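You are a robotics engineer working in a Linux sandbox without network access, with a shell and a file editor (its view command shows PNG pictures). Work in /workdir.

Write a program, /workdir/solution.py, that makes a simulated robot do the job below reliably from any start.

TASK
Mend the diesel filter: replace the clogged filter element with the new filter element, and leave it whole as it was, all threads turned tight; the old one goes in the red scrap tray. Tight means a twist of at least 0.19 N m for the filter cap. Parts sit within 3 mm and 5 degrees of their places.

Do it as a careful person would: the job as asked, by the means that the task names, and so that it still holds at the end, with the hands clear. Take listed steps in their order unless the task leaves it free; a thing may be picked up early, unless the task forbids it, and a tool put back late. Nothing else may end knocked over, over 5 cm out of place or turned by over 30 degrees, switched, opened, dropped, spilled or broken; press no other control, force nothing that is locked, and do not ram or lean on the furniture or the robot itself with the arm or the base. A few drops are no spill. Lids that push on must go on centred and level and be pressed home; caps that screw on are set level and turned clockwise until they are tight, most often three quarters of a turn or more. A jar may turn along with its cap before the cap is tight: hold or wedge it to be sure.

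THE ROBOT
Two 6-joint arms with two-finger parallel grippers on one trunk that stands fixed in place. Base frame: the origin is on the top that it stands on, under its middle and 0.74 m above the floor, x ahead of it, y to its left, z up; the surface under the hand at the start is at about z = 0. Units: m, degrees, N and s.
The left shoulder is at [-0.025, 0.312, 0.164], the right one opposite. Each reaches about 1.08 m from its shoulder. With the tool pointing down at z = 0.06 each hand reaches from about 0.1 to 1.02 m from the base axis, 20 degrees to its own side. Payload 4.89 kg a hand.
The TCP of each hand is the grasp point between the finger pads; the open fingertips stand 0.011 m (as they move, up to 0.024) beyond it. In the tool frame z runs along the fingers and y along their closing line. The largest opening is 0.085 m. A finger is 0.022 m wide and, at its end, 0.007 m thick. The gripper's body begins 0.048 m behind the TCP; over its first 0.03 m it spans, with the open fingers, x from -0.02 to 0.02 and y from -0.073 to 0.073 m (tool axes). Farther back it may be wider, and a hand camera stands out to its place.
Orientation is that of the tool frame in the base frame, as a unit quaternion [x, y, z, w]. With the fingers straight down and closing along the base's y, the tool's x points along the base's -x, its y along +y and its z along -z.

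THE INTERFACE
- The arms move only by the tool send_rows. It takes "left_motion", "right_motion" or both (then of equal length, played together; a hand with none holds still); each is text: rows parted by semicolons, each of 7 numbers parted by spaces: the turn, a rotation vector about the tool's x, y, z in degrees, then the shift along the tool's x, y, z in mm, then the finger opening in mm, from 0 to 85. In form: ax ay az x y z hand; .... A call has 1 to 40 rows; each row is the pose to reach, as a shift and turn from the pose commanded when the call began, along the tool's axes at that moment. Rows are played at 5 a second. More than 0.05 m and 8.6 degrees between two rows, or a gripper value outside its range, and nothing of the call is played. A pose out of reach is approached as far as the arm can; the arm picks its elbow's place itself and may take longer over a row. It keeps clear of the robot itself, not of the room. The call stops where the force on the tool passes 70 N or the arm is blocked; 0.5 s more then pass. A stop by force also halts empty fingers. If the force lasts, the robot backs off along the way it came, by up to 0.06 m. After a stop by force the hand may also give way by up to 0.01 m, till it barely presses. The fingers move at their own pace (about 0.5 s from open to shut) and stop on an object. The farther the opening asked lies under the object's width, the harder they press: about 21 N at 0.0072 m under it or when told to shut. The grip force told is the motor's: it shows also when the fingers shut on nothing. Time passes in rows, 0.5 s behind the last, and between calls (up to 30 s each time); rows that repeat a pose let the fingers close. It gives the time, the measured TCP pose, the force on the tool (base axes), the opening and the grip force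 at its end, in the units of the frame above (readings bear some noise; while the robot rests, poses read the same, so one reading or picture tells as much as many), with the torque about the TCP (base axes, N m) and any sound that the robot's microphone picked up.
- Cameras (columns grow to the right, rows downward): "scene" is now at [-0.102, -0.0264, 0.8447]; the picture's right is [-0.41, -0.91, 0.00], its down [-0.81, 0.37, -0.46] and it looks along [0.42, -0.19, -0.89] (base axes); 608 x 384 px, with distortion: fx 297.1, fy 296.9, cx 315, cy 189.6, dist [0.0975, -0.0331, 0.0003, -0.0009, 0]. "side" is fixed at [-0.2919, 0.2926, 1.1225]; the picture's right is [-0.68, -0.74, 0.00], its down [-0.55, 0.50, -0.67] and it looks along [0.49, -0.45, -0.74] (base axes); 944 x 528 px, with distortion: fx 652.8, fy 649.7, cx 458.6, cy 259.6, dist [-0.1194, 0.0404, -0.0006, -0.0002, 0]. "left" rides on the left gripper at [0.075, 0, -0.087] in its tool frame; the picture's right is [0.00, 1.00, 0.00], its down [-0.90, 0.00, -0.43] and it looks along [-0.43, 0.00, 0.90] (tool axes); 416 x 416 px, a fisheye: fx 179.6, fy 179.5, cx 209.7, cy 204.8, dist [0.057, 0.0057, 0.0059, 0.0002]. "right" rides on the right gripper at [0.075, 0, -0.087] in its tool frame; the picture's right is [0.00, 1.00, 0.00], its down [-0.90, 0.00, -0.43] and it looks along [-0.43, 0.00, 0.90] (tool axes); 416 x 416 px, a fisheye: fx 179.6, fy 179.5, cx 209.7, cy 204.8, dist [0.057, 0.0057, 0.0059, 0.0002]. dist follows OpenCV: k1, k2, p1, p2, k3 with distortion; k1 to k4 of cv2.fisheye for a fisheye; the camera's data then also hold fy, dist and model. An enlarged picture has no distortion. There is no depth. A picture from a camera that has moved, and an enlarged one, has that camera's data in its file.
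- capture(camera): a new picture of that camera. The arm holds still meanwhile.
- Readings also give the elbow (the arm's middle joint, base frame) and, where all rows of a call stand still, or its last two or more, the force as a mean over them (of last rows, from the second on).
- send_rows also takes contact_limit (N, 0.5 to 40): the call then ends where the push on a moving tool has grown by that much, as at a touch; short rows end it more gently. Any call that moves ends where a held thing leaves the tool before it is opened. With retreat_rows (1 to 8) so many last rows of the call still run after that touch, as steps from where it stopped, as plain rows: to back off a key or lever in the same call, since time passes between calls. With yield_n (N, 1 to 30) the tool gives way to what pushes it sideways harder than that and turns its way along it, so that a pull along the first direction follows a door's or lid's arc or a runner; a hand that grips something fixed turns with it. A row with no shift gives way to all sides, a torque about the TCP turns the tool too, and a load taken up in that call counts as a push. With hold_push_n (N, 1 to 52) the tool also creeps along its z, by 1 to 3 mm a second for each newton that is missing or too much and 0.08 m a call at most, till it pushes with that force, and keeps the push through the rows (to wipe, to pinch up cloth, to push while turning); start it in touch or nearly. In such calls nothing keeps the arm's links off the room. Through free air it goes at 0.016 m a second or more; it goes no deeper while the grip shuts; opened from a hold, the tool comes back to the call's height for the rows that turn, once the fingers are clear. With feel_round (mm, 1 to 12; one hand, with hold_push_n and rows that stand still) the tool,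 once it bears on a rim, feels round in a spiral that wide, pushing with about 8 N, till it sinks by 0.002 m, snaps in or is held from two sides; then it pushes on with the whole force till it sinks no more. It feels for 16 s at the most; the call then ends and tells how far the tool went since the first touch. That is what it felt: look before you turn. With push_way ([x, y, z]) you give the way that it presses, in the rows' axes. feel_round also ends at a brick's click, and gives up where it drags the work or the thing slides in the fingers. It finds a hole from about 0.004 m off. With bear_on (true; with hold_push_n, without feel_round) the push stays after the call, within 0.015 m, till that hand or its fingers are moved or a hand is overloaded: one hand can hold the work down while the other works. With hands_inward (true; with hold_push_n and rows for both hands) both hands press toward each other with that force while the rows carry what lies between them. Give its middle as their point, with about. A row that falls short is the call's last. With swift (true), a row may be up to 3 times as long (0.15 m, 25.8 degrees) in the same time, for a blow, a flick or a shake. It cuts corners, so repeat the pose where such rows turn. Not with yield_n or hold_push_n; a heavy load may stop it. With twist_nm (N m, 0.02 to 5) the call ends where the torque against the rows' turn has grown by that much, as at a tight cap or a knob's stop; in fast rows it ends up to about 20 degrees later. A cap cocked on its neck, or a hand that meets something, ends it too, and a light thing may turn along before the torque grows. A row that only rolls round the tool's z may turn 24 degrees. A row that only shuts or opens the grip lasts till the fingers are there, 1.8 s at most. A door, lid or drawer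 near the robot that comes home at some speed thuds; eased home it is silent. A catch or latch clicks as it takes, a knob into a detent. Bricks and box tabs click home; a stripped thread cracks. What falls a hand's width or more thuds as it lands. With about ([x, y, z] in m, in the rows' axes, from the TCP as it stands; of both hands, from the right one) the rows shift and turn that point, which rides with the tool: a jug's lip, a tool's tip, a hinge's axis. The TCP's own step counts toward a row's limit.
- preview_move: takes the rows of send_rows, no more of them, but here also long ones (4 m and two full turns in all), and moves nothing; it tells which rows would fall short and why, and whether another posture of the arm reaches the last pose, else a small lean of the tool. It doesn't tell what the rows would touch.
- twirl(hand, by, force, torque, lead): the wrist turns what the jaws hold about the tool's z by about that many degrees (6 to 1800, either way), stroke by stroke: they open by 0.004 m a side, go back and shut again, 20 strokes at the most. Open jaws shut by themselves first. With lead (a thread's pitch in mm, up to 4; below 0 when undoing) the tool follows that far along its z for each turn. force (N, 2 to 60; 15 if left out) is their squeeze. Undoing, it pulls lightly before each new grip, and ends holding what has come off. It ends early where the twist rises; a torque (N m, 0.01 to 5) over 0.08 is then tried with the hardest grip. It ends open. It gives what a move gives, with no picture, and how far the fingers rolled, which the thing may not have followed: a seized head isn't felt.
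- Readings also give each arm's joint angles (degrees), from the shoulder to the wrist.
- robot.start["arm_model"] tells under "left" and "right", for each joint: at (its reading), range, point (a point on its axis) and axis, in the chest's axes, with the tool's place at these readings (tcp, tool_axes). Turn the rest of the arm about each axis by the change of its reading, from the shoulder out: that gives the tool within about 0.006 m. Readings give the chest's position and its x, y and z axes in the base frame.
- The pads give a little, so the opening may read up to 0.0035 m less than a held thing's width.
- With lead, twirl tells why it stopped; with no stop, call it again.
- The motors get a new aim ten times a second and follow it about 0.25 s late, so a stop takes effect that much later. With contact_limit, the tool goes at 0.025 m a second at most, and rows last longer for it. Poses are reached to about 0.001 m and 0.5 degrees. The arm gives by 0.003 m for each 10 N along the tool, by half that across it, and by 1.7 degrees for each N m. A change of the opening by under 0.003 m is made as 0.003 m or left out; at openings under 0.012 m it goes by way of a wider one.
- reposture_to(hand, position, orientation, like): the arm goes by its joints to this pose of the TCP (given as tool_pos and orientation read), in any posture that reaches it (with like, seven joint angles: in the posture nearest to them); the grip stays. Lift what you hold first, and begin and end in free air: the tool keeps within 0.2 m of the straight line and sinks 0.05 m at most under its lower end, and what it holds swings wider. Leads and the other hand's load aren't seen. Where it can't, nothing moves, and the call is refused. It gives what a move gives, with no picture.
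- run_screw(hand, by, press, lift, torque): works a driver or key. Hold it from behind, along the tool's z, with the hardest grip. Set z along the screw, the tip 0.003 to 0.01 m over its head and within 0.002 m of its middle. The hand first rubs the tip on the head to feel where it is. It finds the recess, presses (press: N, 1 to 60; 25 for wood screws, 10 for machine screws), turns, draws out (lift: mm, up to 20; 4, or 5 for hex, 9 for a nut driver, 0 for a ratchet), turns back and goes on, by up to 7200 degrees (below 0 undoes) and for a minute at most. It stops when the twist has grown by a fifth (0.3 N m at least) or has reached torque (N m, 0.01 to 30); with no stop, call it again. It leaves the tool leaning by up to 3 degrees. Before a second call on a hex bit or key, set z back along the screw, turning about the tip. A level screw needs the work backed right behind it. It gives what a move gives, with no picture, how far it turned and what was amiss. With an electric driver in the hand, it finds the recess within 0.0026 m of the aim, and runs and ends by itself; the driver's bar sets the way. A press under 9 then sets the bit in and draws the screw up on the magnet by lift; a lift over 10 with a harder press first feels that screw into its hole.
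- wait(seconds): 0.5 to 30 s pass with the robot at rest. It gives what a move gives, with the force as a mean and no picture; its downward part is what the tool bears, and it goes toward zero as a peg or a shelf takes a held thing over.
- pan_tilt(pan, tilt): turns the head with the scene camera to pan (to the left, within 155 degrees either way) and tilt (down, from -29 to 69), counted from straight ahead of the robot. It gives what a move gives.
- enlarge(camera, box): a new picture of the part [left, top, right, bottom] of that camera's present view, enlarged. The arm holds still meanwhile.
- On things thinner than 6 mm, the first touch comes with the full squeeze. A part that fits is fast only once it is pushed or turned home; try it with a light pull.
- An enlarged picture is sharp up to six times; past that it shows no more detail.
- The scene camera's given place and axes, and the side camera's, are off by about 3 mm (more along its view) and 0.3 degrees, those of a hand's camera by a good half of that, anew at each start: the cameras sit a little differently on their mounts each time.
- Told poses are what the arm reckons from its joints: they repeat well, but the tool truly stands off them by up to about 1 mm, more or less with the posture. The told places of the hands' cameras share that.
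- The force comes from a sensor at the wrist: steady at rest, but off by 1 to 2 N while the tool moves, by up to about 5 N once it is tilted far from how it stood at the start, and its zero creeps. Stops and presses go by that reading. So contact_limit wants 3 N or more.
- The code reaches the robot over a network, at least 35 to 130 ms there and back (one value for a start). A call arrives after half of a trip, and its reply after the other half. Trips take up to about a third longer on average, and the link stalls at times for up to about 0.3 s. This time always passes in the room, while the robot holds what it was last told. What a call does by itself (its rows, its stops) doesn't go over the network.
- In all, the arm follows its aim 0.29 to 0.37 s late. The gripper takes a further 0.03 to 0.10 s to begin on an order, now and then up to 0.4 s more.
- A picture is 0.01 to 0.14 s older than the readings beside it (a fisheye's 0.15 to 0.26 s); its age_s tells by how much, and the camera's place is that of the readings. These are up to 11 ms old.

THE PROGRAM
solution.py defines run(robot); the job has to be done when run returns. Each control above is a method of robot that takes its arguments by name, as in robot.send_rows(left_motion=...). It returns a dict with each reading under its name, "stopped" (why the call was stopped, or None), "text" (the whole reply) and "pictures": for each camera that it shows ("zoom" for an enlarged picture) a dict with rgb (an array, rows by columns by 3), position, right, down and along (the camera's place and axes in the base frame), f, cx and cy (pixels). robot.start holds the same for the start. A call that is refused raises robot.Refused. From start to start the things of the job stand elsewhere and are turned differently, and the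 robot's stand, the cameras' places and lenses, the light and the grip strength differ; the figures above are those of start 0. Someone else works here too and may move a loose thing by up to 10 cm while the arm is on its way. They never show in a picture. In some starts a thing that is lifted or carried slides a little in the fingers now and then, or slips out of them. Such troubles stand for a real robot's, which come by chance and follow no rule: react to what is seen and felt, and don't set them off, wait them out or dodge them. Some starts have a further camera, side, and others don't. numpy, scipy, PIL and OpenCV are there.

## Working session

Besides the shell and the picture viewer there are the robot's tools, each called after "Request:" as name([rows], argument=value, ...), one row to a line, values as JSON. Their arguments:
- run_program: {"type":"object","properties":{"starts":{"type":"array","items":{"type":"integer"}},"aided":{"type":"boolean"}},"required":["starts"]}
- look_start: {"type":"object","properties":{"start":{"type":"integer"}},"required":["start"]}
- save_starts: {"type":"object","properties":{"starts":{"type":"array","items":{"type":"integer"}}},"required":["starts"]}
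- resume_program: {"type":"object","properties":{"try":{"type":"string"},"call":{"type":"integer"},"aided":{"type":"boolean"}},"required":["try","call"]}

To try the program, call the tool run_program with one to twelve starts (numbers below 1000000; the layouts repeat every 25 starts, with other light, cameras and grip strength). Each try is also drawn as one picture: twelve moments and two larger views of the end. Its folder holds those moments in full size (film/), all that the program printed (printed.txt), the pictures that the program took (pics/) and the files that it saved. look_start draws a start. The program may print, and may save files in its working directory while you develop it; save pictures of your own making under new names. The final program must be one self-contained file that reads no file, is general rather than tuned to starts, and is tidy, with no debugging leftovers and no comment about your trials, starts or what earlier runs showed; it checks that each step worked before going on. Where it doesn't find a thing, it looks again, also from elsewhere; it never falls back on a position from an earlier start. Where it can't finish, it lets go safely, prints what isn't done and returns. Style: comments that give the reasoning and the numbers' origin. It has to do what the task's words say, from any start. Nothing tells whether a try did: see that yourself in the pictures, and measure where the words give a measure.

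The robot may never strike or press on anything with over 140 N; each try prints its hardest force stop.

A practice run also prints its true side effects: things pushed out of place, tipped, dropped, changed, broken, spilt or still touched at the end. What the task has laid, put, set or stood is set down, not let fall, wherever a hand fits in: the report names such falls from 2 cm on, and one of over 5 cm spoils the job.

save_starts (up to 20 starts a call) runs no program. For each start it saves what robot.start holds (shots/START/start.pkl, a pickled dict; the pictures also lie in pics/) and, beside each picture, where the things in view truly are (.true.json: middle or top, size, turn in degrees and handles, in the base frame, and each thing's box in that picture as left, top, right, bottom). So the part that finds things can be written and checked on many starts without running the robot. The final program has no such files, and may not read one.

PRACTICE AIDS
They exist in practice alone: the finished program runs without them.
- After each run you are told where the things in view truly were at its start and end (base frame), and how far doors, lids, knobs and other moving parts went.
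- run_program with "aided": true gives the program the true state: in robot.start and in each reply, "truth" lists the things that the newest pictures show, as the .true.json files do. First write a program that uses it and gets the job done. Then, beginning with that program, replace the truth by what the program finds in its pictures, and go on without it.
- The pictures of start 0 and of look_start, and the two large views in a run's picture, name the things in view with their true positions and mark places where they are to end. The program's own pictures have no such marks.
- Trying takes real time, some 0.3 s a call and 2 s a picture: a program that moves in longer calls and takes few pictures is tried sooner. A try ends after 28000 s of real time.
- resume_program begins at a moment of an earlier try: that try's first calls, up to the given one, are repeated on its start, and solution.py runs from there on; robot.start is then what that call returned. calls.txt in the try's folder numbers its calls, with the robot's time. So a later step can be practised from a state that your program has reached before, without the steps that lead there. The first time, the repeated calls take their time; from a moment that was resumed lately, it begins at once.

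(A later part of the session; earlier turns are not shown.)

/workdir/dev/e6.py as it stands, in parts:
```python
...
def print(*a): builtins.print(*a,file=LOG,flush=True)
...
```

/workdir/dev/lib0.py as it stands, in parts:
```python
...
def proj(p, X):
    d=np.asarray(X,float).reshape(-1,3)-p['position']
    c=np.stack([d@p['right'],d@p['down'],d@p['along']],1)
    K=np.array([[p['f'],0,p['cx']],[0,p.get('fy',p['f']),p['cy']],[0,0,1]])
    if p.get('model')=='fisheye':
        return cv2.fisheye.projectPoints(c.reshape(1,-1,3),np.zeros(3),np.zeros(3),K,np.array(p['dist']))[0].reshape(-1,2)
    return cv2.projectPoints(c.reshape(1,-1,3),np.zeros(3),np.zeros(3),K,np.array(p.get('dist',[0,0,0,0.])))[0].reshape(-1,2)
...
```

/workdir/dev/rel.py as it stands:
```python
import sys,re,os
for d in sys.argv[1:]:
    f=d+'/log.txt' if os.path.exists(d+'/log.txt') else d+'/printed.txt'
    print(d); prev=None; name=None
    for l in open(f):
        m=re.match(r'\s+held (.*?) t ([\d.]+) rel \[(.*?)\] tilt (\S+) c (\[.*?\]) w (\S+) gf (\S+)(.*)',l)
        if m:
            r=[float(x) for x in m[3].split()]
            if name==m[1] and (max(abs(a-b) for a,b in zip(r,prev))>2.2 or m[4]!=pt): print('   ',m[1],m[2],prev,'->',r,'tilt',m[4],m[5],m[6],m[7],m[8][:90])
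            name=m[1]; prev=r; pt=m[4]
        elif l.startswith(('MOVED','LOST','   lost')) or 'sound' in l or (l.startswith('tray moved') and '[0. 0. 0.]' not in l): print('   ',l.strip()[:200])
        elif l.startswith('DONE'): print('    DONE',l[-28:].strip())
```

Request:
run_program(starts=[2,3,4,6,7,8,10,11,12,13,14,18], aided=true)

```text
start 2: the program ran to its end; ended at 202 s after 132 calls; force stops 0; side effects: none; picture: runs/010_start2/film.png
truly, at the start (base frame, m): new filter element middle [0.227, -0.024, 0.043], turned -21.0 degrees; filter cap middle [0.31, -0.18, 0.111], turned -90.0 degrees; red scrap tray top [0.301, -0.402, 0.004], turned -58.0 degrees; leaflet middle [0.588, -0.252, 0.133], turned -71.0 degrees; scrap tray middle [0.301, -0.402, 0.013], turned -58.0 degrees; sealed diesel additive bottle middle [0.7, -0.68, 0.11], turned -70.0 degrees
truly, at the end (base frame, m): new filter element middle [0.311, -0.18, 0.073], turned 41.0 degrees; filter cap middle [0.31, -0.18, 0.111], turned 33.0 degrees; clogged filter element middle [0.296, -0.382, 0.047], turned 180.0 degrees; red scrap tray top [0.301, -0.402, 0.004], turned -58.0 degrees; scrap tray middle [0.301, -0.402, 0.013], turned -58.0 degrees; leaflet middle [0.588, -0.252, 0.133], turned -71.0 degrees

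start 3: the program ran to its end; ended at 208 s after 132 calls; force stops 0; side effects: none; picture: runs/010_start3/film.png
truly, at the start (base frame, m): new filter element middle [0.248, -0.046, 0.043], turned -21.0 degrees; filter cap middle [0.31, -0.18, 0.111], turned -90.0 degrees; red scrap tray top [0.392, -0.386, 0.004], turned -111.0 degrees; leaflet middle [0.604, -0.23, 0.133], turned -88.0 degrees; sealed diesel additive bottle middle [0.7, -0.68, 0.11], turned -70.0 degrees; scrap tray middle [0.392, -0.386, 0.013], turned -111.0 degrees
truly, at the end (base frame, m): new filter element middle [0.311, -0.181, 0.073], turned 45.0 degrees; filter cap middle [0.31, -0.18, 0.111], turned 29.0 degrees; clogged filter element middle [0.384, -0.367, 0.047], turned 180.0 degrees; red scrap tray top [0.392, -0.386, 0.004], turned -111.0 degrees; scrap tray middle [0.392, -0.386, 0.013], turned -111.0 degrees; leaflet middle [0.604, -0.23, 0.133], turned -88.0 degrees

start 4: the program ran to its end; ended at 207 s after 131 calls; force stops 0; side effects: none; picture: runs/010_start4/film.png
truly, at the start (base frame, m): new filter element middle [0.237, 0.093, 0.043], turned -14.0 degrees; filter cap middle [0.31, -0.18, 0.111], turned -90.0 degrees; red scrap tray top [0.336, -0.394, 0.004], turned -56.0 degrees; scrap tray middle [0.336, -0.394, 0.013], turned -56.0 degrees; leaflet middle [0.556, -0.277, 0.133], turned -86.0 degrees; sealed diesel additive bottle middle [0.7, -0.68, 0.11], turned -70.0 degrees
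truly, at the end (base frame, m): new filter element middle [0.311, -0.18, 0.073], turned 60.0 degrees; filter cap middle [0.31, -0.18, 0.111], turned 29.0 degrees; clogged filter element middle [0.33, -0.374, 0.047], turned -180.0 degrees; red scrap tray top [0.336, -0.394, 0.004], turned -56.0 degrees; leaflet middle [0.556, -0.277, 0.133], turned -86.0 degrees; scrap tray middle [0.336, -0.394, 0.013], turned -56.0 degrees

start 6: the program ran to its end; ended at 221 s after 132 calls; force stops 0; side effects: none; picture: runs/010_start6/film.png
truly, at the start (base frame, m): new filter element middle [0.159, -0.069, 0.043], turned -126.0 degrees; filter cap middle [0.26, -0.13, 0.111], turned -90.0 degrees; red scrap tray top [0.331, -0.33, 0.004], turned -78.0 degrees; sealed diesel additive bottle middle [0.65, -0.63, 0.11], turned -70.0 degrees; leaflet middle [0.565, -0.252, 0.133], turned -80.0 degrees; scrap tray middle [0.331, -0.33, 0.013], turned -78.0 degrees
truly, at the end (base frame, m): new filter element middle [0.26, -0.13, 0.073], turned 74.0 degrees; filter cap middle [0.26, -0.13, 0.111], turned 29.0 degrees; clogged filter element middle [0.324, -0.312, 0.047], turned 180.0 degrees; red scrap tray top [0.331, -0.33, 0.004], turned -78.0 degrees; scrap tray middle [0.331, -0.33, 0.013], turned -78.0 degrees; leaflet middle [0.565, -0.252, 0.133], turned -80.0 degrees

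start 7: the program ran to its end; ended at 206 s after 132 calls; force stops 0; side effects: none; picture: runs/010_start7/film.png
truly, at the start (base frame, m): new filter element middle [0.222, -0.002, 0.043], turned 50.0 degrees; filter cap middle [0.21, -0.18, 0.111], turned -90.0 degrees; red scrap tray top [0.305, -0.368, 0.004], turned -69.0 degrees; scrap tray middle [0.305, -0.368, 0.013], turned -69.0 degrees; leaflet middle [0.529, -0.262, 0.133], turned -84.0 degrees; leaflet middle [0.841, -0.03, 0.133], turned 90.0 degrees; sealed diesel additive bottle middle [0.6, -0.68, 0.11], turned -70.0 degrees
truly, at the end (base frame, m): new filter element middle [0.211, -0.18, 0.073], turned -36.0 degrees; filter cap middle [0.21, -0.18, 0.111], turned 30.0 degrees; clogged filter element middle [0.299, -0.35, 0.047], turned 177.0 degrees; red scrap tray top [0.305, -0.368, 0.004], turned -69.0 degrees; scrap tray middle [0.305, -0.368, 0.013], turned -69.0 degrees; leaflet middle [0.529, -0.262, 0.133], turned -84.0 degrees

start 8: the program ran to its end; ended at 211 s after 133 calls; force stops 0; side effects: none; picture: runs/010_start8/film.png
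truly, at the start (base frame, m): new filter element middle [0.237, -0.046, 0.043], turned 90.0 degrees; filter cap middle [0.31, -0.18, 0.111], turned -90.0 degrees; red scrap tray top [0.359, -0.363, 0.004], turned -103.0 degrees; leaflet middle [0.605, -0.224, 0.133], turned -83.0 degrees; sealed diesel additive bottle middle [0.7, -0.68, 0.11], turned -70.0 degrees; scrap tray middle [0.359, -0.363, 0.013], turned -103.0 degrees; silicone can middle [0.88, -0.55, 0.108], turned 69.0 degrees
truly, at the end (base frame, m): new filter element middle [0.311, -0.179, 0.073], turned 153.0 degrees; filter cap middle [0.31, -0.18, 0.111], turned 16.0 degrees; clogged filter element middle [0.352, -0.344, 0.047], turned -177.0 degrees; red scrap tray top [0.359, -0.363, 0.004], turned -103.0 degrees; scrap tray middle [0.359, -0.363, 0.013], turned -103.0 degrees; leaflet middle [0.605, -0.224, 0.133], turned -83.0 degrees

start 10: the program ran to its end; ended at 207 s after 132 calls; force stops 0; side effects: none; picture: runs/010_start10/film.png
truly, at the start (base frame, m): new filter element middle [0.381, 0.193, 0.043], turned 125.0 degrees; filter cap middle [0.31, -0.08, 0.111], turned -90.0 degrees; red scrap tray top [0.347, -0.271, 0.004], turned -124.0 degrees; leaflet middle [0.624, -0.068, 0.133], turned -97.0 degrees; scrap tray middle [0.347, -0.271, 0.013], turned -124.0 degrees; brake cleaner can middle [0.69, 0.47, 0.108], turned -112.0 degrees
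truly, at the end (base frame, m): new filter element middle [0.31, -0.08, 0.073], turned 49.0 degrees; filter cap middle [0.31, -0.08, 0.111], turned 29.0 degrees; clogged filter element middle [0.339, -0.253, 0.047], turned -180.0 degrees; red scrap tray top [0.347, -0.271, 0.004], turned -124.0 degrees; scrap tray middle [0.347, -0.271, 0.013], turned -124.0 degrees; leaflet middle [0.624, -0.068, 0.133], turned -97.0 degrees

start 11: the program ran to its end; ended at 212 s after 132 calls; force stops 0; side effects: none; picture: runs/010_start11/film.png
truly, at the start (base frame, m): new filter element middle [0.421, -0.157, 0.043], turned -161.0 degrees; filter cap middle [0.31, -0.18, 0.111], turned -90.0 degrees; red scrap tray top [0.314, -0.381, 0.004], turned -73.0 degrees; scrap tray middle [0.314, -0.381, 0.013], turned -73.0 degrees; leaflet middle [0.602, -0.243, 0.133], turned -98.0 degrees; sealed diesel additive bottle middle [0.7, -0.68, 0.11], turned -70.0 degrees
truly, at the end (base frame, m): new filter element middle [0.31, -0.181, 0.073], turned -172.0 degrees; filter cap middle [0.31, -0.18, 0.111], turned 28.0 degrees; clogged filter element middle [0.308, -0.362, 0.047], turned -180.0 degrees; red scrap tray top [0.314, -0.381, 0.004], turned -73.0 degrees; scrap tray middle [0.314, -0.381, 0.013], turned -73.0 degrees; leaflet middle [0.602, -0.243, 0.133], turned -98.0 degrees

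start 12: the program ran to its end; ended at 213 s after 133 calls; force stops 0; side effects: none; picture: runs/010_start12/film.png
truly, at the start (base frame, m): new filter element middle [0.193, -0.1, 0.043], turned 65.0 degrees; filter cap middle [0.31, -0.08, 0.111], turned -90.0 degrees; red scrap tray top [0.187, -0.244, 0.004], turned -93.0 degrees; sealed diesel additive bottle middle [0.7, -0.58, 0.11], turned -70.0 degrees; leaflet middle [0.635, -0.13, 0.133], turned -89.0 degrees; scrap tray middle [0.187, -0.244, 0.013], turned -93.0 degrees; silicone can middle [0.88, -0.45, 0.108], turned 69.0 degrees
truly, at the end (base frame, m): new filter element middle [0.31, -0.08, 0.073], turned 56.0 degrees; filter cap middle [0.31, -0.08, 0.111], turned 28.0 degrees; clogged filter element middle [0.183, -0.224, 0.047], turned 180.0 degrees; red scrap tray top [0.187, -0.244, 0.004], turned -93.0 degrees; scrap tray middle [0.187, -0.244, 0.013], turned -93.0 degrees; leaflet middle [0.635, -0.13, 0.133], turned -89.0 degrees

start 13: the program ran to its end; ended at 218 s after 133 calls; force stops 0; side effects: none; picture: runs/010_start13/film.png
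truly, at the start (base frame, m): new filter element middle [0.125, -0.093, 0.043], turned -161.0 degrees; filter cap middle [0.31, -0.08, 0.111], turned -90.0 degrees; red scrap tray top [0.4, -0.31, 0.004], turned -100.0 degrees; scrap tray middle [0.4, -0.31, 0.013], turned -100.0 degrees; leaflet middle [0.638, -0.172, 0.133], turned -94.0 degrees; sealed diesel additive bottle middle [0.7, -0.58, 0.11], turned -70.0 degrees
truly, at the end (base frame, m): new filter element middle [0.31, -0.08, 0.073], turned 39.0 degrees; filter cap middle [0.31, -0.08, 0.111], turned 22.0 degrees; clogged filter element middle [0.391, -0.291, 0.047], turned 180.0 degrees; red scrap tray top [0.4, -0.31, 0.004], turned -100.0 degrees; scrap tray middle [0.4, -0.31, 0.013], turned -100.0 degrees; leaflet middle [0.638, -0.172, 0.133], turned -94.0 degrees

start 14: the program ran to its end; ended at 233 s after 136 calls; force stops 0; side effects: none; picture: runs/010_start14/film.png
truly, at the start (base frame, m): new filter element middle [0.298, -0.009, 0.043], turned 109.0 degrees; filter cap middle [0.31, -0.18, 0.111], turned -90.0 degrees; red scrap tray top [0.168, -0.27, 0.004], turned -65.0 degrees; sealed diesel additive bottle middle [0.7, -0.68, 0.11], turned -70.0 degrees; leaflet middle [0.526, -0.269, 0.133], turned -99.0 degrees; silicone can middle [0.88, -0.55, 0.108], turned 69.0 degrees
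truly, at the end (base frame, m): new filter element middle [0.311, -0.18, 0.073], turned -165.0 degrees; filter cap middle [0.31, -0.18, 0.111], turned 96.0 degrees; clogged filter element middle [0.165, -0.25, 0.047], turned 180.0 degrees; red scrap tray top [0.168, -0.27, 0.004], turned -65.0 degrees; leaflet middle [0.526, -0.269, 0.133], turned -99.0 degrees; scrap tray middle [0.168, -0.27, 0.013], turned -65.0 degrees

start 18: the program ran to its end; ended at 215 s after 131 calls; force stops 0; side effects: none; picture: runs/010_start18/film.png
truly, at the start (base frame, m): new filter element middle [0.072, -0.184, 0.043], turned 148.0 degrees; filter cap middle [0.21, -0.18, 0.111], turned -90.0 degrees; red scrap tray top [0.232, -0.375, 0.004], turned -113.0 degrees; sealed diesel additive bottle middle [0.6, -0.68, 0.11], turned -70.0 degrees; silicone can middle [0.78, -0.55, 0.108], turned 69.0 degrees; leaflet middle [0.537, -0.264, 0.133], turned -87.0 degrees; leaflet middle [0.841, -0.03, 0.133], turned 90.0 degrees; brake cleaner can middle [0.59, 0.37, 0.108], turned -112.0 degrees
truly, at the end (base frame, m): new filter element middle [0.21, -0.18, 0.073], turned -12.0 degrees; filter cap middle [0.21, -0.18, 0.111], turned 29.0 degrees; clogged filter element middle [0.228, -0.356, 0.047], turned -180.0 degrees; scrap tray middle [0.232, -0.375, 0.013], turned -113.0 degrees; leaflet middle [0.537, -0.264, 0.133], turned -87.0 degrees
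```

```bash
cd /workdir; python3 dev/rel.py runs/010*
```

```text
runs/010_start10
    new filter element 123.7 [-0.2, 0.6, 38.9] -> [-0.3, -0.1, 39.5] tilt 1 [0.309, -0.08, 0.147] 0.0499 23.5   
    new filter element 130.0 [0.6, 0.1, 38.8] -> [0.3, -0.2, 38.5] tilt 0 [0.31, -0.08, 0.073] 0.0499 24.2  stopped in row 20 (left hand): the force on the tool changed by as much as was asked; the
    DONE oot_top_z': [0.077, 0.144]}
runs/010_start11
    filter cap 149.7 [1.0, -0.4, 7.4] -> [0.7, -0.2, 7.1] tilt 1 [0.311, -0.181, 0.168] 0.0619 41.8   
    filter cap 150.8 [0.7, -0.2, 7.1] -> [0.4, 0.1, 7.9] tilt 0 [0.31, -0.18, 0.161] 0.0619 41.5   
    DONE oot_top_z': [0.077, 0.144]}
runs/010_start12
    filter cap 81.1 [1.4, -0.6, 7.5] -> [1.3, 0.5, 7.1] tilt 0 [0.3, 0.12, 0.048] 0.062 39.3   
    MOVED filter cap [0.299 0.12  0.034] [0.35  0.082 0.034] 137.9
    DONE oot_top_z': [0.077, 0.144]}
runs/010_start13
    clogged filter element 101.8 [0.0, 0.1, 39.7] -> [0.5, -0.7, 39.0] tilt 1 [0.391, -0.292, 0.087] 0.05 36.7   
    clogged filter element 105.3 [0.5, -0.7, 39.0] -> [0.7, -0.0, 38.9] tilt 0 [0.391, -0.291, 0.047] 0.05 37.3  stopped in row 13 (left hand): the force on the tool changed by as much as was asked; the
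    MOVED new filter element [ 0.125 -0.093  0.043] [ 0.185 -0.126  0.043] 119.3
    new filter element 132.0 [-0.9, 0.2, 39.4] -> [-0.1, -0.0, 38.6] tilt 1 [0.309, -0.08, 0.146] 0.0496 36.2   
    new filter element 135.5 [-0.1, -0.0, 38.6] -> [0.4, 0.9, 39.3] tilt 0 [0.31, -0.079, 0.139] 0.0496 36.6   
    DONE oot_top_z': [0.077, 0.144]}
runs/010_start14
    clogged filter element 103.4 [0.8, 0.1, 39.1] -> [0.7, 0.2, 39.0] tilt 1 [0.165, -0.249, 0.145] 0.0501 43.1   
    clogged filter element 108.6 [0.8, 0.4, 38.5] -> [0.8, 0.2, 38.4] tilt 0 [0.165, -0.25, 0.047] 0.0501 42.7  stopped in row 12 (left hand): the force on the tool changed by as much as was asked; the
    new filter element 132.1 [-0.6, -0.2, 38.3] -> [-0.7, 0.1, 38.6] tilt 1 [0.31, -0.18, 0.139] 0.0495 42.6   
    new filter element 136.9 [-0.7, 0.1, 38.6] -> [-0.7, -0.1, 37.7] tilt 0 [0.311, -0.18, 0.073] 0.0495 42.6  stopped in row 20 (left hand): the force on the tool changed by as much as was asked; the
    filter cap 161.1 [1.0, -0.1, 7.7] -> [1.2, -0.1, 8.4] tilt 2 [0.31, -0.181, 0.119] 0.0615 42.5  stopped in row 13 (left hand): the force on the tool changed by as much as was asked; the
    DONE oot_top_z': [0.077, 0.144]}
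runs/010_start18
    filter cap 157.2 [0.5, -0.5, 8.3] -> [-0.0, 0.2, 8.6] tilt 1 [0.21, -0.18, 0.159] 0.0612 37.4   
    filter cap 160.5 [-0.0, 0.2, 8.6] -> [0.2, 0.1, 8.6] tilt 0 [0.21, -0.18, 0.118] 0.0612 37.8  stopped in row 13 (left hand): the force on the tool changed by as much as was asked; the
    DONE oot_top_z': [0.077, 0.144]}
runs/010_start2
    filter cap 78.7 [-0.2, -0.3, 8.2] -> [-0.2, 0.5, 8.4] tilt 1 [0.3, 0.12, 0.047] 0.0616 41.3   
    filter cap 81.1 [-0.2, 0.5, 8.4] -> [-0.7, -0.3, 7.9] tilt 0 [0.301, 0.119, 0.034] 0.0616 41.7  stopped in row 9 (left hand): the force on the tool changed by as much as was asked; the 
    new filter element 123.4 [0.2, -0.6, 38.8] -> [-0.4, -0.4, 38.6] tilt 1 [0.31, -0.18, 0.14] 0.0499 41.2   
    new filter element 127.9 [-0.4, -0.4, 38.6] -> [-0.3, -0.4, 38.6] tilt 0 [0.311, -0.18, 0.073] 0.0499 41.1  stopped in row 20 (left hand): the force on the tool changed by as much as was asked; the
    DONE oot_top_z': [0.077, 0.144]}
runs/010_start3
    new filter element 123.7 [0.5, 0.8, 39.3] -> [0.1, 0.2, 38.8] tilt 1 [0.31, -0.179, 0.146] 0.0499 23.1   
    new filter element 125.5 [0.1, 0.2, 38.8] -> [-0.6, 0.4, 39.2] tilt 0 [0.311, -0.18, 0.139] 0.0499 22.8   
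    DONE oot_top_z': [0.077, 0.144]}
runs/010_start4
    clogged filter element 98.6 [1.6, 0.6, 38.5] -> [0.9, 0.2, 38.6] tilt 1 [0.33, -0.374, 0.146] 0.05 31.5   
    clogged filter element 103.2 [1.3, 0.4, 38.4] -> [1.4, 0.4, 38.2] tilt 0 [0.33, -0.374, 0.047] 0.05 31.8  stopped in row 12 (left hand): the force on the tool changed by as much as was asked; the
    DONE oot_top_z': [0.077, 0.144]}
runs/010_start6
    DONE oot_top_z': [0.077, 0.144]}
runs/010_start7
    filter cap 77.1 [-0.8, -0.3, 8.8] -> [-1.3, 0.2, 15.5] tilt 0 [0.361, 0.121, 0.16] 0.0616 23.9   
    clogged filter element 99.6 [-0.4, -0.5, 39.3] -> [-0.5, -0.1, 42.3] tilt 0 [0.3, -0.349, 0.142] 0.05 24.3   
    filter cap 148.0 [0.3, -0.3, 7.1] -> [0.5, -0.1, 10.3] tilt 0 [0.21, -0.181, 0.166] 0.0616 23.8   
    DONE oot_top_z': [0.077, 0.144]}
runs/010_start8
    filter cap 78.3 [-0.2, 0.2, 7.9] -> [-0.5, -0.2, 8.1] tilt 1 [0.301, 0.12, 0.167] 0.0619 21.8   
    filter cap 80.5 [-0.5, -0.2, 8.1] -> [-0.8, 0.0, 8.2] tilt 0 [0.301, 0.119, 0.047] 0.0619 21.9   
    filter cap 148.7 [1.2, 0.1, 7.2] -> [1.9, -0.4, 10.9] tilt 1 [0.309, -0.182, 0.164] 0.0616 21.9   
    filter cap 149.7 [1.9, -0.4, 10.9] -> [1.8, 0.1, 11.8] tilt 0 [0.31, -0.182, 0.157] 0.0616 21.9   
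    DONE oot_top_z': [0.077, 0.144]}
```

```bash
cd /workdir; tail -13 runs/010_start14/log.txt | cut -c1-200; tail -9 runs/010_start8/log.txt | cut -c1-170; grep -h "^\[0" runs/010*/log.txt; grep -c undo runs/010*/log.txt | tr '\n' ' '; grep -h undo runs/010_start[234]/log.txt | cut -c1-140
```

```text
   held filter cap t 153.2 rel [ 0.4 -0.   7.2] tilt 0 c [0.301, 0.2, 0.167] w 0.0615 gf 42.8  
   held filter cap t 156.5 rel [1.1 0.1 7.5] tilt 0 c [0.311, -0.181, 0.168] w 0.0615 gf 42.9  
   held filter cap t 157.7 rel [ 1.  -0.1  7.7] tilt 0 c [0.31, -0.181, 0.161] w 0.0615 gf 42.8  
   held filter cap t 161.1 rel [ 1.2 -0.1  8.4] tilt 2 c [0.31, -0.181, 0.119] w 0.0615 gf 42.5 stopped in row 13 (left hand): the force on the tool changed by as much as was asked; the commanded pose
on t 161.1 p [ 0.3098 -0.1798  0.1274] ypr [94.8 -0.1 -0.1] F [0.4, -0.1, 0.9] M [0.05, 0.08, 0.0] w 0.0615 gf 42.5 j7 150.2 | stopped in row 13 (left hand): the force on the tool changed by as much a
do t 166.4 p [ 0.3097 -0.1798  0.1273] ypr [154.3   0.2  -0.1] F [-2.0, 1.9, 3.8] M [0.11, 0.05, 0.01] w 0.0615 gf 42.4 j7 -150.1 | None []
do t 180.0 p [ 0.3098 -0.1798  0.1238] ypr [154.5   0.1   0.2] F [1.1, -0.7, 1.3] M [-0.02, 0.02, 0.04] w 0.0621 gf 43.0 j7 -150.1 | None []
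do t 193.6 p [ 0.3102 -0.1801  0.1218] ypr [154.7   0.1   0.2] F [0.2, -0.6, 0.6] M [0.04, 0.07, 0.05] w 0.0615 gf 43.2 j7 -149.9 | None []
do t 207.5 p [ 0.3105 -0.1802  0.12  ] ypr [154.5   0.1  -0.4] F [3.8, 2.1, 3.1] M [-0.05, 0.09, 0.04] w 0.0615 gf 43.3 j7 -150.0 | None []
do t 219.5 p [ 0.3099 -0.1798  0.1182] ypr [-74.2   0.2   0.1] F [1.2, -0.4, 0.5] M [0.04, 0.08, -0.23] w 0.0621 gf 43.2 j7 -18.6 | stopped in row 13 (left hand): the torque grew by the amount asked; 
[0.25, 0.27, 0.29, 0.31, 0.34, 0.35, 0.34, 0.58]
tight t 229.2 p [ 0.3099 -0.1798  0.1181] ypr [-87.7   0.2   0. ] F [0.2, -0.7, 0.5] M [0.07, 0.07, 0.58] w 0.0621 gf 42.9 j7 -32.3 | None []
DONE {'name': 'filter cap', 'centre': [0.31, -0.18, 0.111], 'size': [0.074, 0.074, 0.067], 'yaw': 96.0, 'tilt': 0, 'foot_top_z': [0.077, 0.144]}
   held filter cap t 152.9 rel [ 0.2 -0.2 10.8] tilt 0 c [0.31, -0.18, 0.118] w 0.0616 gf 21.4 stopped in row 12 (left hand): the force on the tool changed by as much as 
on t 152.9 p [ 0.3098 -0.1798  0.1288] ypr [94.3 -0.1  0.1] F [-0.9, 3.8, -3.5] M [-0.07, 0.01, -0.01] w 0.0616 gf 21.4 j7 149.8 | stopped in row 12 (left hand): the forc
do t 158.1 p [ 0.3099 -0.1799  0.1267] ypr [154.2  -0.2   0.2] F [-0.4, 0.9, 3.9] M [0.08, 0.08, 0.05] w 0.0616 gf 22.0 j7 -150.5 | None []
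do t 172.1 p [ 0.3102 -0.1801  0.1228] ypr [154.3  -0.   -0.1] F [2.1, 2.6, -0.7] M [0.01, 0.11, 0.05] w 0.0619 gf 22.0 j7 -150.2 | None []
do t 184.8 p [ 0.3099 -0.1796  0.1207] ypr [154.    0.1  -0.1] F [1.0, -0.5, 2.6] M [0.13, 0.16, 0.06] w 0.0616 gf 21.8 j7 -150.4 | None []
do t 196.3 p [ 0.3098 -0.1798  0.1194] ypr [-88.2  -0.1   0.2] F [-0.1, 0.5, 0.2] M [-0.09, 0.01, -0.23] w 0.0616 gf 21.6 j7 -32.8 | stopped in row 14 (left hand): the to
[0.26, 0.28, 0.29, 0.32, 0.35, 0.35, 0.36, 0.41, 0.54, 0.57]
tight t 207.5 p [ 0.3098 -0.1797  0.1193] ypr [-107.     0.     0.2] F [0.1, 0.5, 0.1] M [-0.1, 0.11, 0.57] w 0.0616 gf 22.0 j7 -51.4 | None []
DONE {'name': 'filter cap', 'centre': [0.31, -0.18, 0.111], 'size': [0.074, 0.074, 0.067], 'yaw': 16.0, 'tilt': 0, 'foot_top_z': [0.077, 0.144]}
[0.24, 0.26, 0.29, 0.31, 0.34, 0.36, 0.36, 0.35, 0.75]
[0.24, 0.28, 0.3, 0.32, 0.34, 0.36, 0.35, 0.36, 1.23]
[0.27, 0.31, 0.33, 0.34, 0.33, 0.34, 0.34, 1.07]
[0.24, 0.28, 0.29, 0.33, 0.36, 0.34, 0.34, 0.61]
[0.25, 0.27, 0.29, 0.31, 0.34, 0.35, 0.34, 0.58]
[0.27, 0.29, 0.32, 0.34, 0.34, 0.33, 0.4, 1.31]
[0.24, 0.28, 0.29, 0.33, 0.34, 0.34, 0.33, 0.43, 0.9]
[0.23, 0.27, 0.29, 0.32, 0.34, 0.28, 0.36, 0.37, 0.59]
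[0.28, 0.29, 0.31, 0.34, 0.34, 0.35, 0.42, 0.96]
[0.25, 0.28, 0.31, 0.34, 0.37, 0.36, 0.36, 0.39, 0.91]
[0.21, 0.25, 0.26, 0.29, 0.31, 0.33, 0.34, 0.33, 0.95]
[0.26, 0.28, 0.29, 0.32, 0.35, 0.35, 0.36, 0.41, 0.54, 0.57]
runs/010_start10/log.txt:4 runs/010_start11/log.txt:4 runs/010_start12/log.txt:4 runs/010_start13/log.txt:4 runs/010_start14/log.txt:4 runs/010_start18/log.txt:4 runs/010_start2/log.txt:4 runs/010_start3/log.txt:4 runs/010_start4/log.txt:4 runs/010_start6/log.txt:4 runs/010_start7/log.txt:4 runs/010_start8/log.txt:4 undo t 31.7 p [ 0.3097 -0.1802  0.1209] ypr [94.9 -0.2  0.3] F [0.5, -0.9, 2.9] M [0.18, 0.2, -0.06] w 0.0619 gf 41.8 j7 150.4 | None []
undo t 44.7 p [ 0.3097 -0.18    0.1231] ypr [95.3  0.3  0.3] F [-0.3, -4.2, 0.8] M [0.21, 0.33, -0.04] w 0.0612 gf 41.5 j7 150.5 | None []
undo t 57.5 p [ 0.3097 -0.1804  0.1252] ypr [94.9 -0.   0.2] F [1.4, -0.9, 0.5] M [0.19, 0.39, 0.0] w 0.0616 gf 41.9 j7 150.4 | None []
undo t 70.3 p [ 0.31   -0.1801  0.1273] ypr [94.6 -0.2 -0.2] F [0.6, -0.4, -0.4] M [0.06, 0.07, 0.0] w 0.0619 gf 42.2 j7 150.3 | None []
undo t 30.3 p [ 0.3099 -0.1805  0.1206] ypr [94.   0.1  0.1] F [-0.3, -4.5, 0.7] M [0.15, 0.23, -0.03] w 0.0619 gf 22.9 j7 149.5 | None []
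undo t 43.9 p [ 0.3098 -0.1805  0.1229] ypr [94.6  0.2  0. ] F [0.7, 0.1, 1.0] M [-0.05, 0.05, -0.04] w 0.0611 gf 23.0 j7 150.1 | None []
undo t 57.2 p [ 0.31   -0.1803  0.1249] ypr [94.8  0.1  0.3] F [-0.7, -3.9, 0.1] M [0.07, 0.24, -0.05] w 0.0616 gf 22.4 j7 150.1 | None []
undo t 70.6 p [ 0.3101 -0.1803  0.1267] ypr [94.6  0.   0. ] F [0.4, 0.4, 0.0] M [-0.08, 0.05, -0.01] w 0.0619 gf 23.3 j7 150.1 | None []
undo t 30.8 p [ 0.3101 -0.1802  0.1203] ypr [94.1 -0.1  0.2] F [0.5, 0.7, 0.8] M [-0.04, 0.04, -0.04] w 0.062 gf 31.7 j7 149.6 | None []
undo t 44.0 p [ 0.3099 -0.1801  0.1223] ypr [94.8  0.2  0. ] F [0.3, 0.2, 0.1] M [-0.06, 0.0, -0.05] w 0.0612 gf 32.0 j7 150.3 | None []
undo t 57.1 p [ 0.3101 -0.18    0.1246] ypr [94.9 -0.1  0.2] F [0.1, 0.2, 0.6] M [-0.04, 0.0, -0.05] w 0.0616 gf 31.3 j7 150.3 | None []
undo t 70.2 p [ 0.3098 -0.1803  0.1261] ypr [94.5  0.   0. ] F [0.0, 0.0, 0.1] M [0.02, 0.0, 0.0] w 0.062 gf 32.2 j7 150.1 | None []
```

```bash
cd /workdir; cat > dev/data.py <<'E'
import glob,pickle,numpy as np
def load(pat='runs/0[01][09]_start*'):
    D={}
    for d in sorted(glob.glob('/workdir/'+pat)):
        try: D[d.split('/')[-1]]=pickle.load(open(d+'/data.pkl','rb'))
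        except FileNotFoundError: pass
    return D
def truth(r,name):
    for t in r['truth']:
        if t['name']==name and not (name=='leaflet' and t['centre'][0]>0.8): return t
E
cat > dev/t1.py <<'E'
import sys; sys.path.insert(0,'dev')
from data import *; from lib0 import *
D=load()
k='010_start8'
print([(i,r['tag']) for i,r in enumerate(D[k])])
def circ(c,r,z): a=np.linspace(0,2*np.pi,60); return np.stack([c[0]+r*np.cos(a),c[1]+r*np.sin(a),0*a+z],1)
ims=[]
for k in ['010_start8','010_start7','010_start13']:
  for tag in ['survey','closed','table cap','tray held','open new']:
    r=[r for r in D[k] if r['tag']==tag][0]
    ims.append(r['pic']['rgb'][:,:,::-1])
cv2.imwrite('view/a.png',cv2.resize(np.vstack([np.hstack(ims[i:i+5]) for i in (0,5,10)]),None,fx=0.85,fy=0.85,interpolation=cv2.INTER_AREA))
for k in list(D)[:6]:
    out=[]
    for r in D[k][:40:3]:
        im=r['pic']['rgb'].reshape(-1,3).astype(float); v=im.mean(1); s=(im.max(1)-im.min(1))/(im.max(1)+1)
        m=(v>70)&(s<0.25); out.append(np.median(im[m],0).astype(int))
    print(k,' '.join('%d,%d,%d'%tuple(o) for o in out))
E
python3 dev/t1.py
```

```text
[(0, 'survey'), (1, 'survey'), (2, 'closed'), (3, 'closed'), (4, 'held filter cap'), (5, 'held filter cap'), (6, 'held filter cap'), (7, 'held filter cap'), (8, 'held filter cap'), (9, 'table cap'), (10, 'open old'), (11, 'held clogged filter element'), (12, 'held clogged filter element'), (13, 'held clogged filter element'), (14, 'held clogged filter element'), (15, 'tray held'), (16, 'held clogged filter element'), (17, 'held clogged filter element'), (18, 'old in tray'), (19, 'open empty'), (20, 'wide new filter element'), (21, 'wide new filter element'), (22, 'table new'), (23, 'around new'), (24, 'held new filter element'), (25, 'held new filter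 element'), (26, 'held new filter element'), (27, 'held new filter element'), (28, 'held new filter element'), (29, 'open new'), (30, 'wide filter cap'), (31, 'table cap'), (32, 'around cap'), (33, 'held filter cap'), (34, 'held filter cap'), (35, 'held filter cap'), (36, 'held filter cap'), (37, 'held filter cap'), (38, 'closed')]
009_start0 168,168,144 126,126,106 164,164,140 162,162,139 125,120,102 134,134,113 131,132,111 137,138,117 151,151,127 149,147,124 176,176,151 162,162,139 149,148,126 134,135,114
009_start16 132,136,115 115,120,101 125,130,110 134,139,118 125,129,109 107,112,95 105,111,95 114,119,100 111,114,95 130,134,113 130,136,116 122,128,109 122,123,105
009_start5 137,138,120 120,121,105 140,142,123 139,140,122 127,127,111 115,116,100 115,116,101 119,120,104 109,108,93 126,127,111 151,153,134 134,136,119 141,142,124
009_start9 133,145,138 105,117,110 143,157,149 133,146,139 128,141,134 111,122,116 115,127,121 124,137,129 116,127,119 118,130,124 155,171,163 124,137,131 137,150,144
010_start10 134,142,129 122,130,117 136,145,131 137,145,131 130,135,123 111,118,106 103,109,98 136,145,131 138,145,131 129,134,121 123,131,119 122,131,118 124,131,118
010_start11 124,131,112 97,103,88 118,125,107 119,126,108 111,117,100 97,104,89 103,110,94 110,117,100 101,109,92 113,119,102 118,127,108 102,110,94 128,134,116
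```

View /workdir/view/a.png

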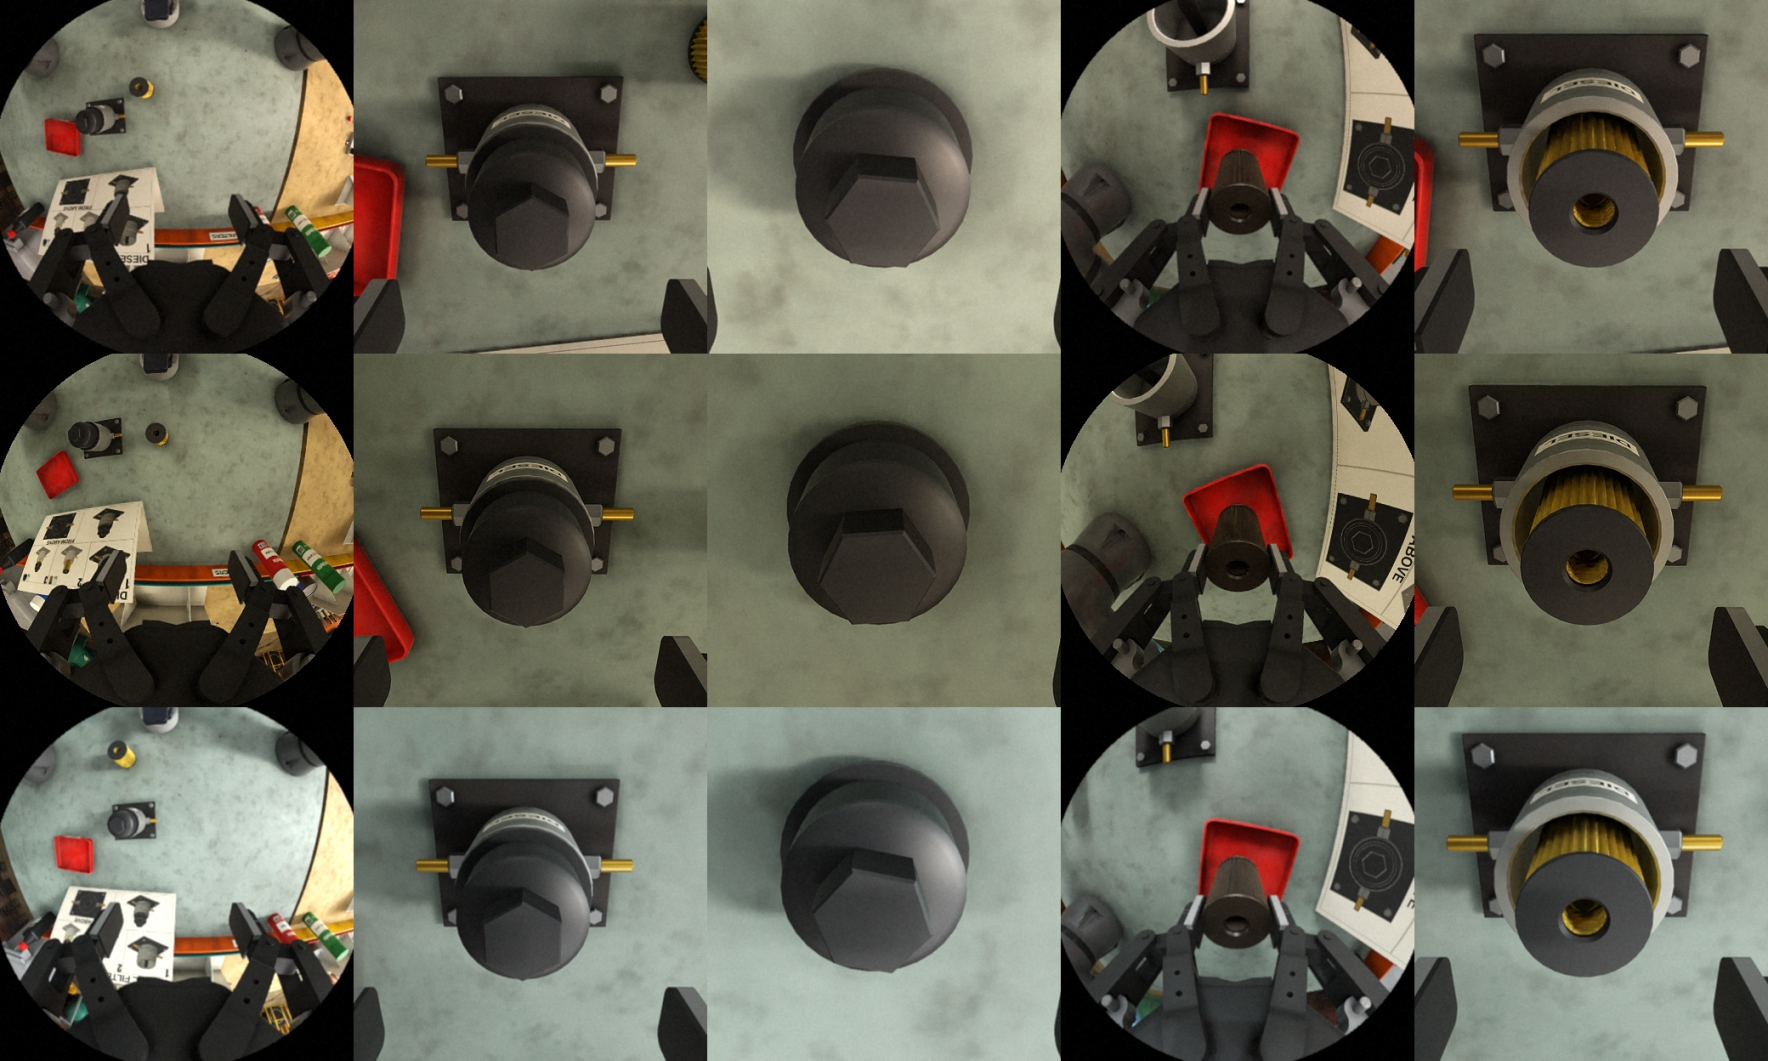

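```bash
cd /workdir; mkdir -p src; cat > src/a_geometry.py <<'E'
import itertools
from collections import namedtuple

import cv2
import numpy as np
from scipy.spatial.transform import Rotation

# ---------------------------------------------------------------------------------------------
# Geometry. Lengths in m, angles in degrees, in the base frame unless said otherwise.
# ---------------------------------------------------------------------------------------------

X, Y, Z = np.eye(3)


def unit(v):
    return v / np.maximum(np.linalg.norm(v, axis=-1, keepdims=True), 1e-12)


def turn(axis, degrees):
    return Rotation.from_rotvec(np.multiply.outer(degrees, axis), degrees=True).as_matrix()


def bearing(v):
    return np.degrees(np.arctan2(v[1], v[0]))


def wrap(degrees):
    return (degrees + 180) % 360 - 180


def at(point, z):
    return np.array([point[0], point[1], z])


def apart(a, b):
    """Distance as seen from above."""
    return np.hypot(a[0] - b[0], a[1] - b[1])


class Pose(namedtuple("Pose", "p R")):
    """A frame's origin and axes; with a leading dimension on both, a stack of frames."""

    def __matmul__(self, inner):
        return Pose(self.p + self.R @ inner.p, self.R @ inner.R)

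    def inverse(self):
        return Pose(-self.p @ self.R, self.R.T)

    def outward(self, points):
        return points @ np.swapaxes(self.R, -1, -2) + self.p[..., None, :]

    def inward(self, points):
        return (points - self.p[..., None, :]) @ self.R

    def shifted(self, by):
        return Pose(self.p + by, self.R)

    def pick(self, index):
        return Pose(self.p[index], self.R[index])

    def tilt(self):
        return np.degrees(np.arccos(np.clip(self.R[2, 2], -1, 1)))


def upright(point, yaw=0.0):
    return Pose(np.array(point, float), turn(Z, yaw))


BENCH, BLACK, YELLOW, RED, PAPER, OTHER = range(6)


class Solid(namedtuple("Solid", "round low high colour")):
    """A box, or the cylinder along z that fits in it."""

    def entry(self, origin, rays):
        """How far along each ray the solid begins; infinite where the ray misses it."""
        half = (self.high - self.low) / 2
        origin = origin - self.low - half
        near, far = 0.0, np.inf
        for k in [2] if self.round else [0, 1, 2]:
            slope = np.where(rays[..., k] == 0, 1e-9, rays[..., k])
            middle, span = -origin[..., k] / slope, half[k] / np.abs(slope)
            near, far = np.maximum(near, middle - span), np.minimum(far, middle + span)
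        if self.round:
            ox, oy, rx, ry = origin[..., 0], origin[..., 1], rays[..., 0], rays[..., 1]
            square = rx * rx + ry * ry + 1e-12
            middle = -(ox * rx + oy * ry) / square
            span = middle ** 2 - (ox * ox + oy * oy - half[0] ** 2) / square
            span = np.sqrt(np.maximum(span, 0))
            near, far = np.maximum(near, middle - span), np.minimum(far, middle + span)
        return np.where(near < far, near, np.inf)

    def distance(self, points):
        """Distance from the surface, negative inside."""
        half = (self.high - self.low) / 2
        off = np.abs(points - self.low - half)
        if self.round:
            off, half = np.stack([np.hypot(off[..., 0], off[..., 1]), off[..., 2]], -1), half[1:]
        out = off - half
        return np.linalg.norm(np.maximum(out, 0), axis=-1) + np.minimum(out.max(-1), 0)


def drum(radius, z0, z1, colour):
    return Solid(True, np.array([-radius, -radius, z0]), np.array([radius, radius, z1]), colour)


def block(xs, ys, zs, colour):
    return Solid(False, *np.sort([xs, ys, zs]).T, colour)


def cast(solids, origin, rays):
    """Depth and colour of what each ray meets first."""
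    depth = np.full(rays.shape[:-1], np.inf)
    colour = np.full(rays.shape[:-1], BENCH)
    for solid in solids:
        entry = solid.entry(origin, rays)
        colour[entry < depth] = solid.colour
        depth = np.minimum(depth, entry)
    return depth, colour

E
cat > dev/t2.py <<'E'
import sys; sys.path.insert(0,'dev')
from data import *; from lib0 import *
import json
def pic(f):
    p=json.load(open(f+'.json')); p={k:(np.array(v) if isinstance(v,list) else v) for k,v in p.items()}; p['bgr']=cv2.imread(f+'.png'); return p
def circ(c,r,z): a=np.linspace(0,2*np.pi,90); return np.stack([c[0]+r*np.cos(a),c[1]+r*np.sin(a),0*a+z],1)
def rect(c,hx,hy,z):
    t=np.linspace(-1,1,25); o=np.ones(25)
    return np.concatenate([np.stack([c[0]+hx*a,c[1]+hy*b,o*z],1) for a,b in((t,o),(t,-o),(o,t),(-o,t))])
def show(f,curves,crop,sc):
    p=pic(f); g=cv2.GaussianBlur(np.log(p['bgr'].mean(2).astype(np.float32)+20),(0,0),1.2)
    G=np.hypot(cv2.Sobel(g,-1,1,0),cv2.Sobel(g,-1,0,1))
    u=np.concatenate([proj(p,c) for c in curves]); best=(-1,)
    for dx in range(-60,61):
        for dy in range(-60,61):
            x=np.clip(u[:,0]+dx+.5,0,G.shape[1]-1).astype(int); y=np.clip(u[:,1]+dy+.5,0,G.shape[0]-1).astype(int)
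            best=max(best,(G[y,x].sum(),dx,dy))
    im=(255*(p['bgr']/255.)**0.6).astype(np.uint8); im=cv2.resize(im,None,fx=sc,fy=sc,interpolation=cv2.INTER_CUBIC)
    for q in (u+best[1:]+.5)*sc: cv2.circle(im,(int(q[0]),int(q[1])),1,(0,0,255),-1)
    x0,y0,x1,y1=[int(v*sc) for v in crop]; return im[y0:y1,x0:x1]
k=[0.33,0.2];c=[0.31,-0.08]
a=show('runs/005_start1/pics/186_zoom',[circ(k,.037,.012),circ(k,.037,.008),circ(k,.031,.045),circ(k,.031,.012),circ(k,.0185,.067),circ(k,.0185,.051)],(220,60,680,528),1.8)
b=show('runs/005_start1/pics/208_zoom',[circ(c,.038,.085),circ(c,.0325,.085),circ(c,.038,.008),rect(c,.06,.07,.008),circ(c,.005,.085),rect(c,.004,.072,.04)],(220,110,730,528),1.9)
H=max(a.shape[0],b.shape[0]); cv2.imwrite('view/a.png',np.hstack([np.pad(i,((0,H-i.shape[0]),(0,0),(0,0))) for i in (a,b)]))
E
python3 dev/t2.py
```

```text
(no output)
```

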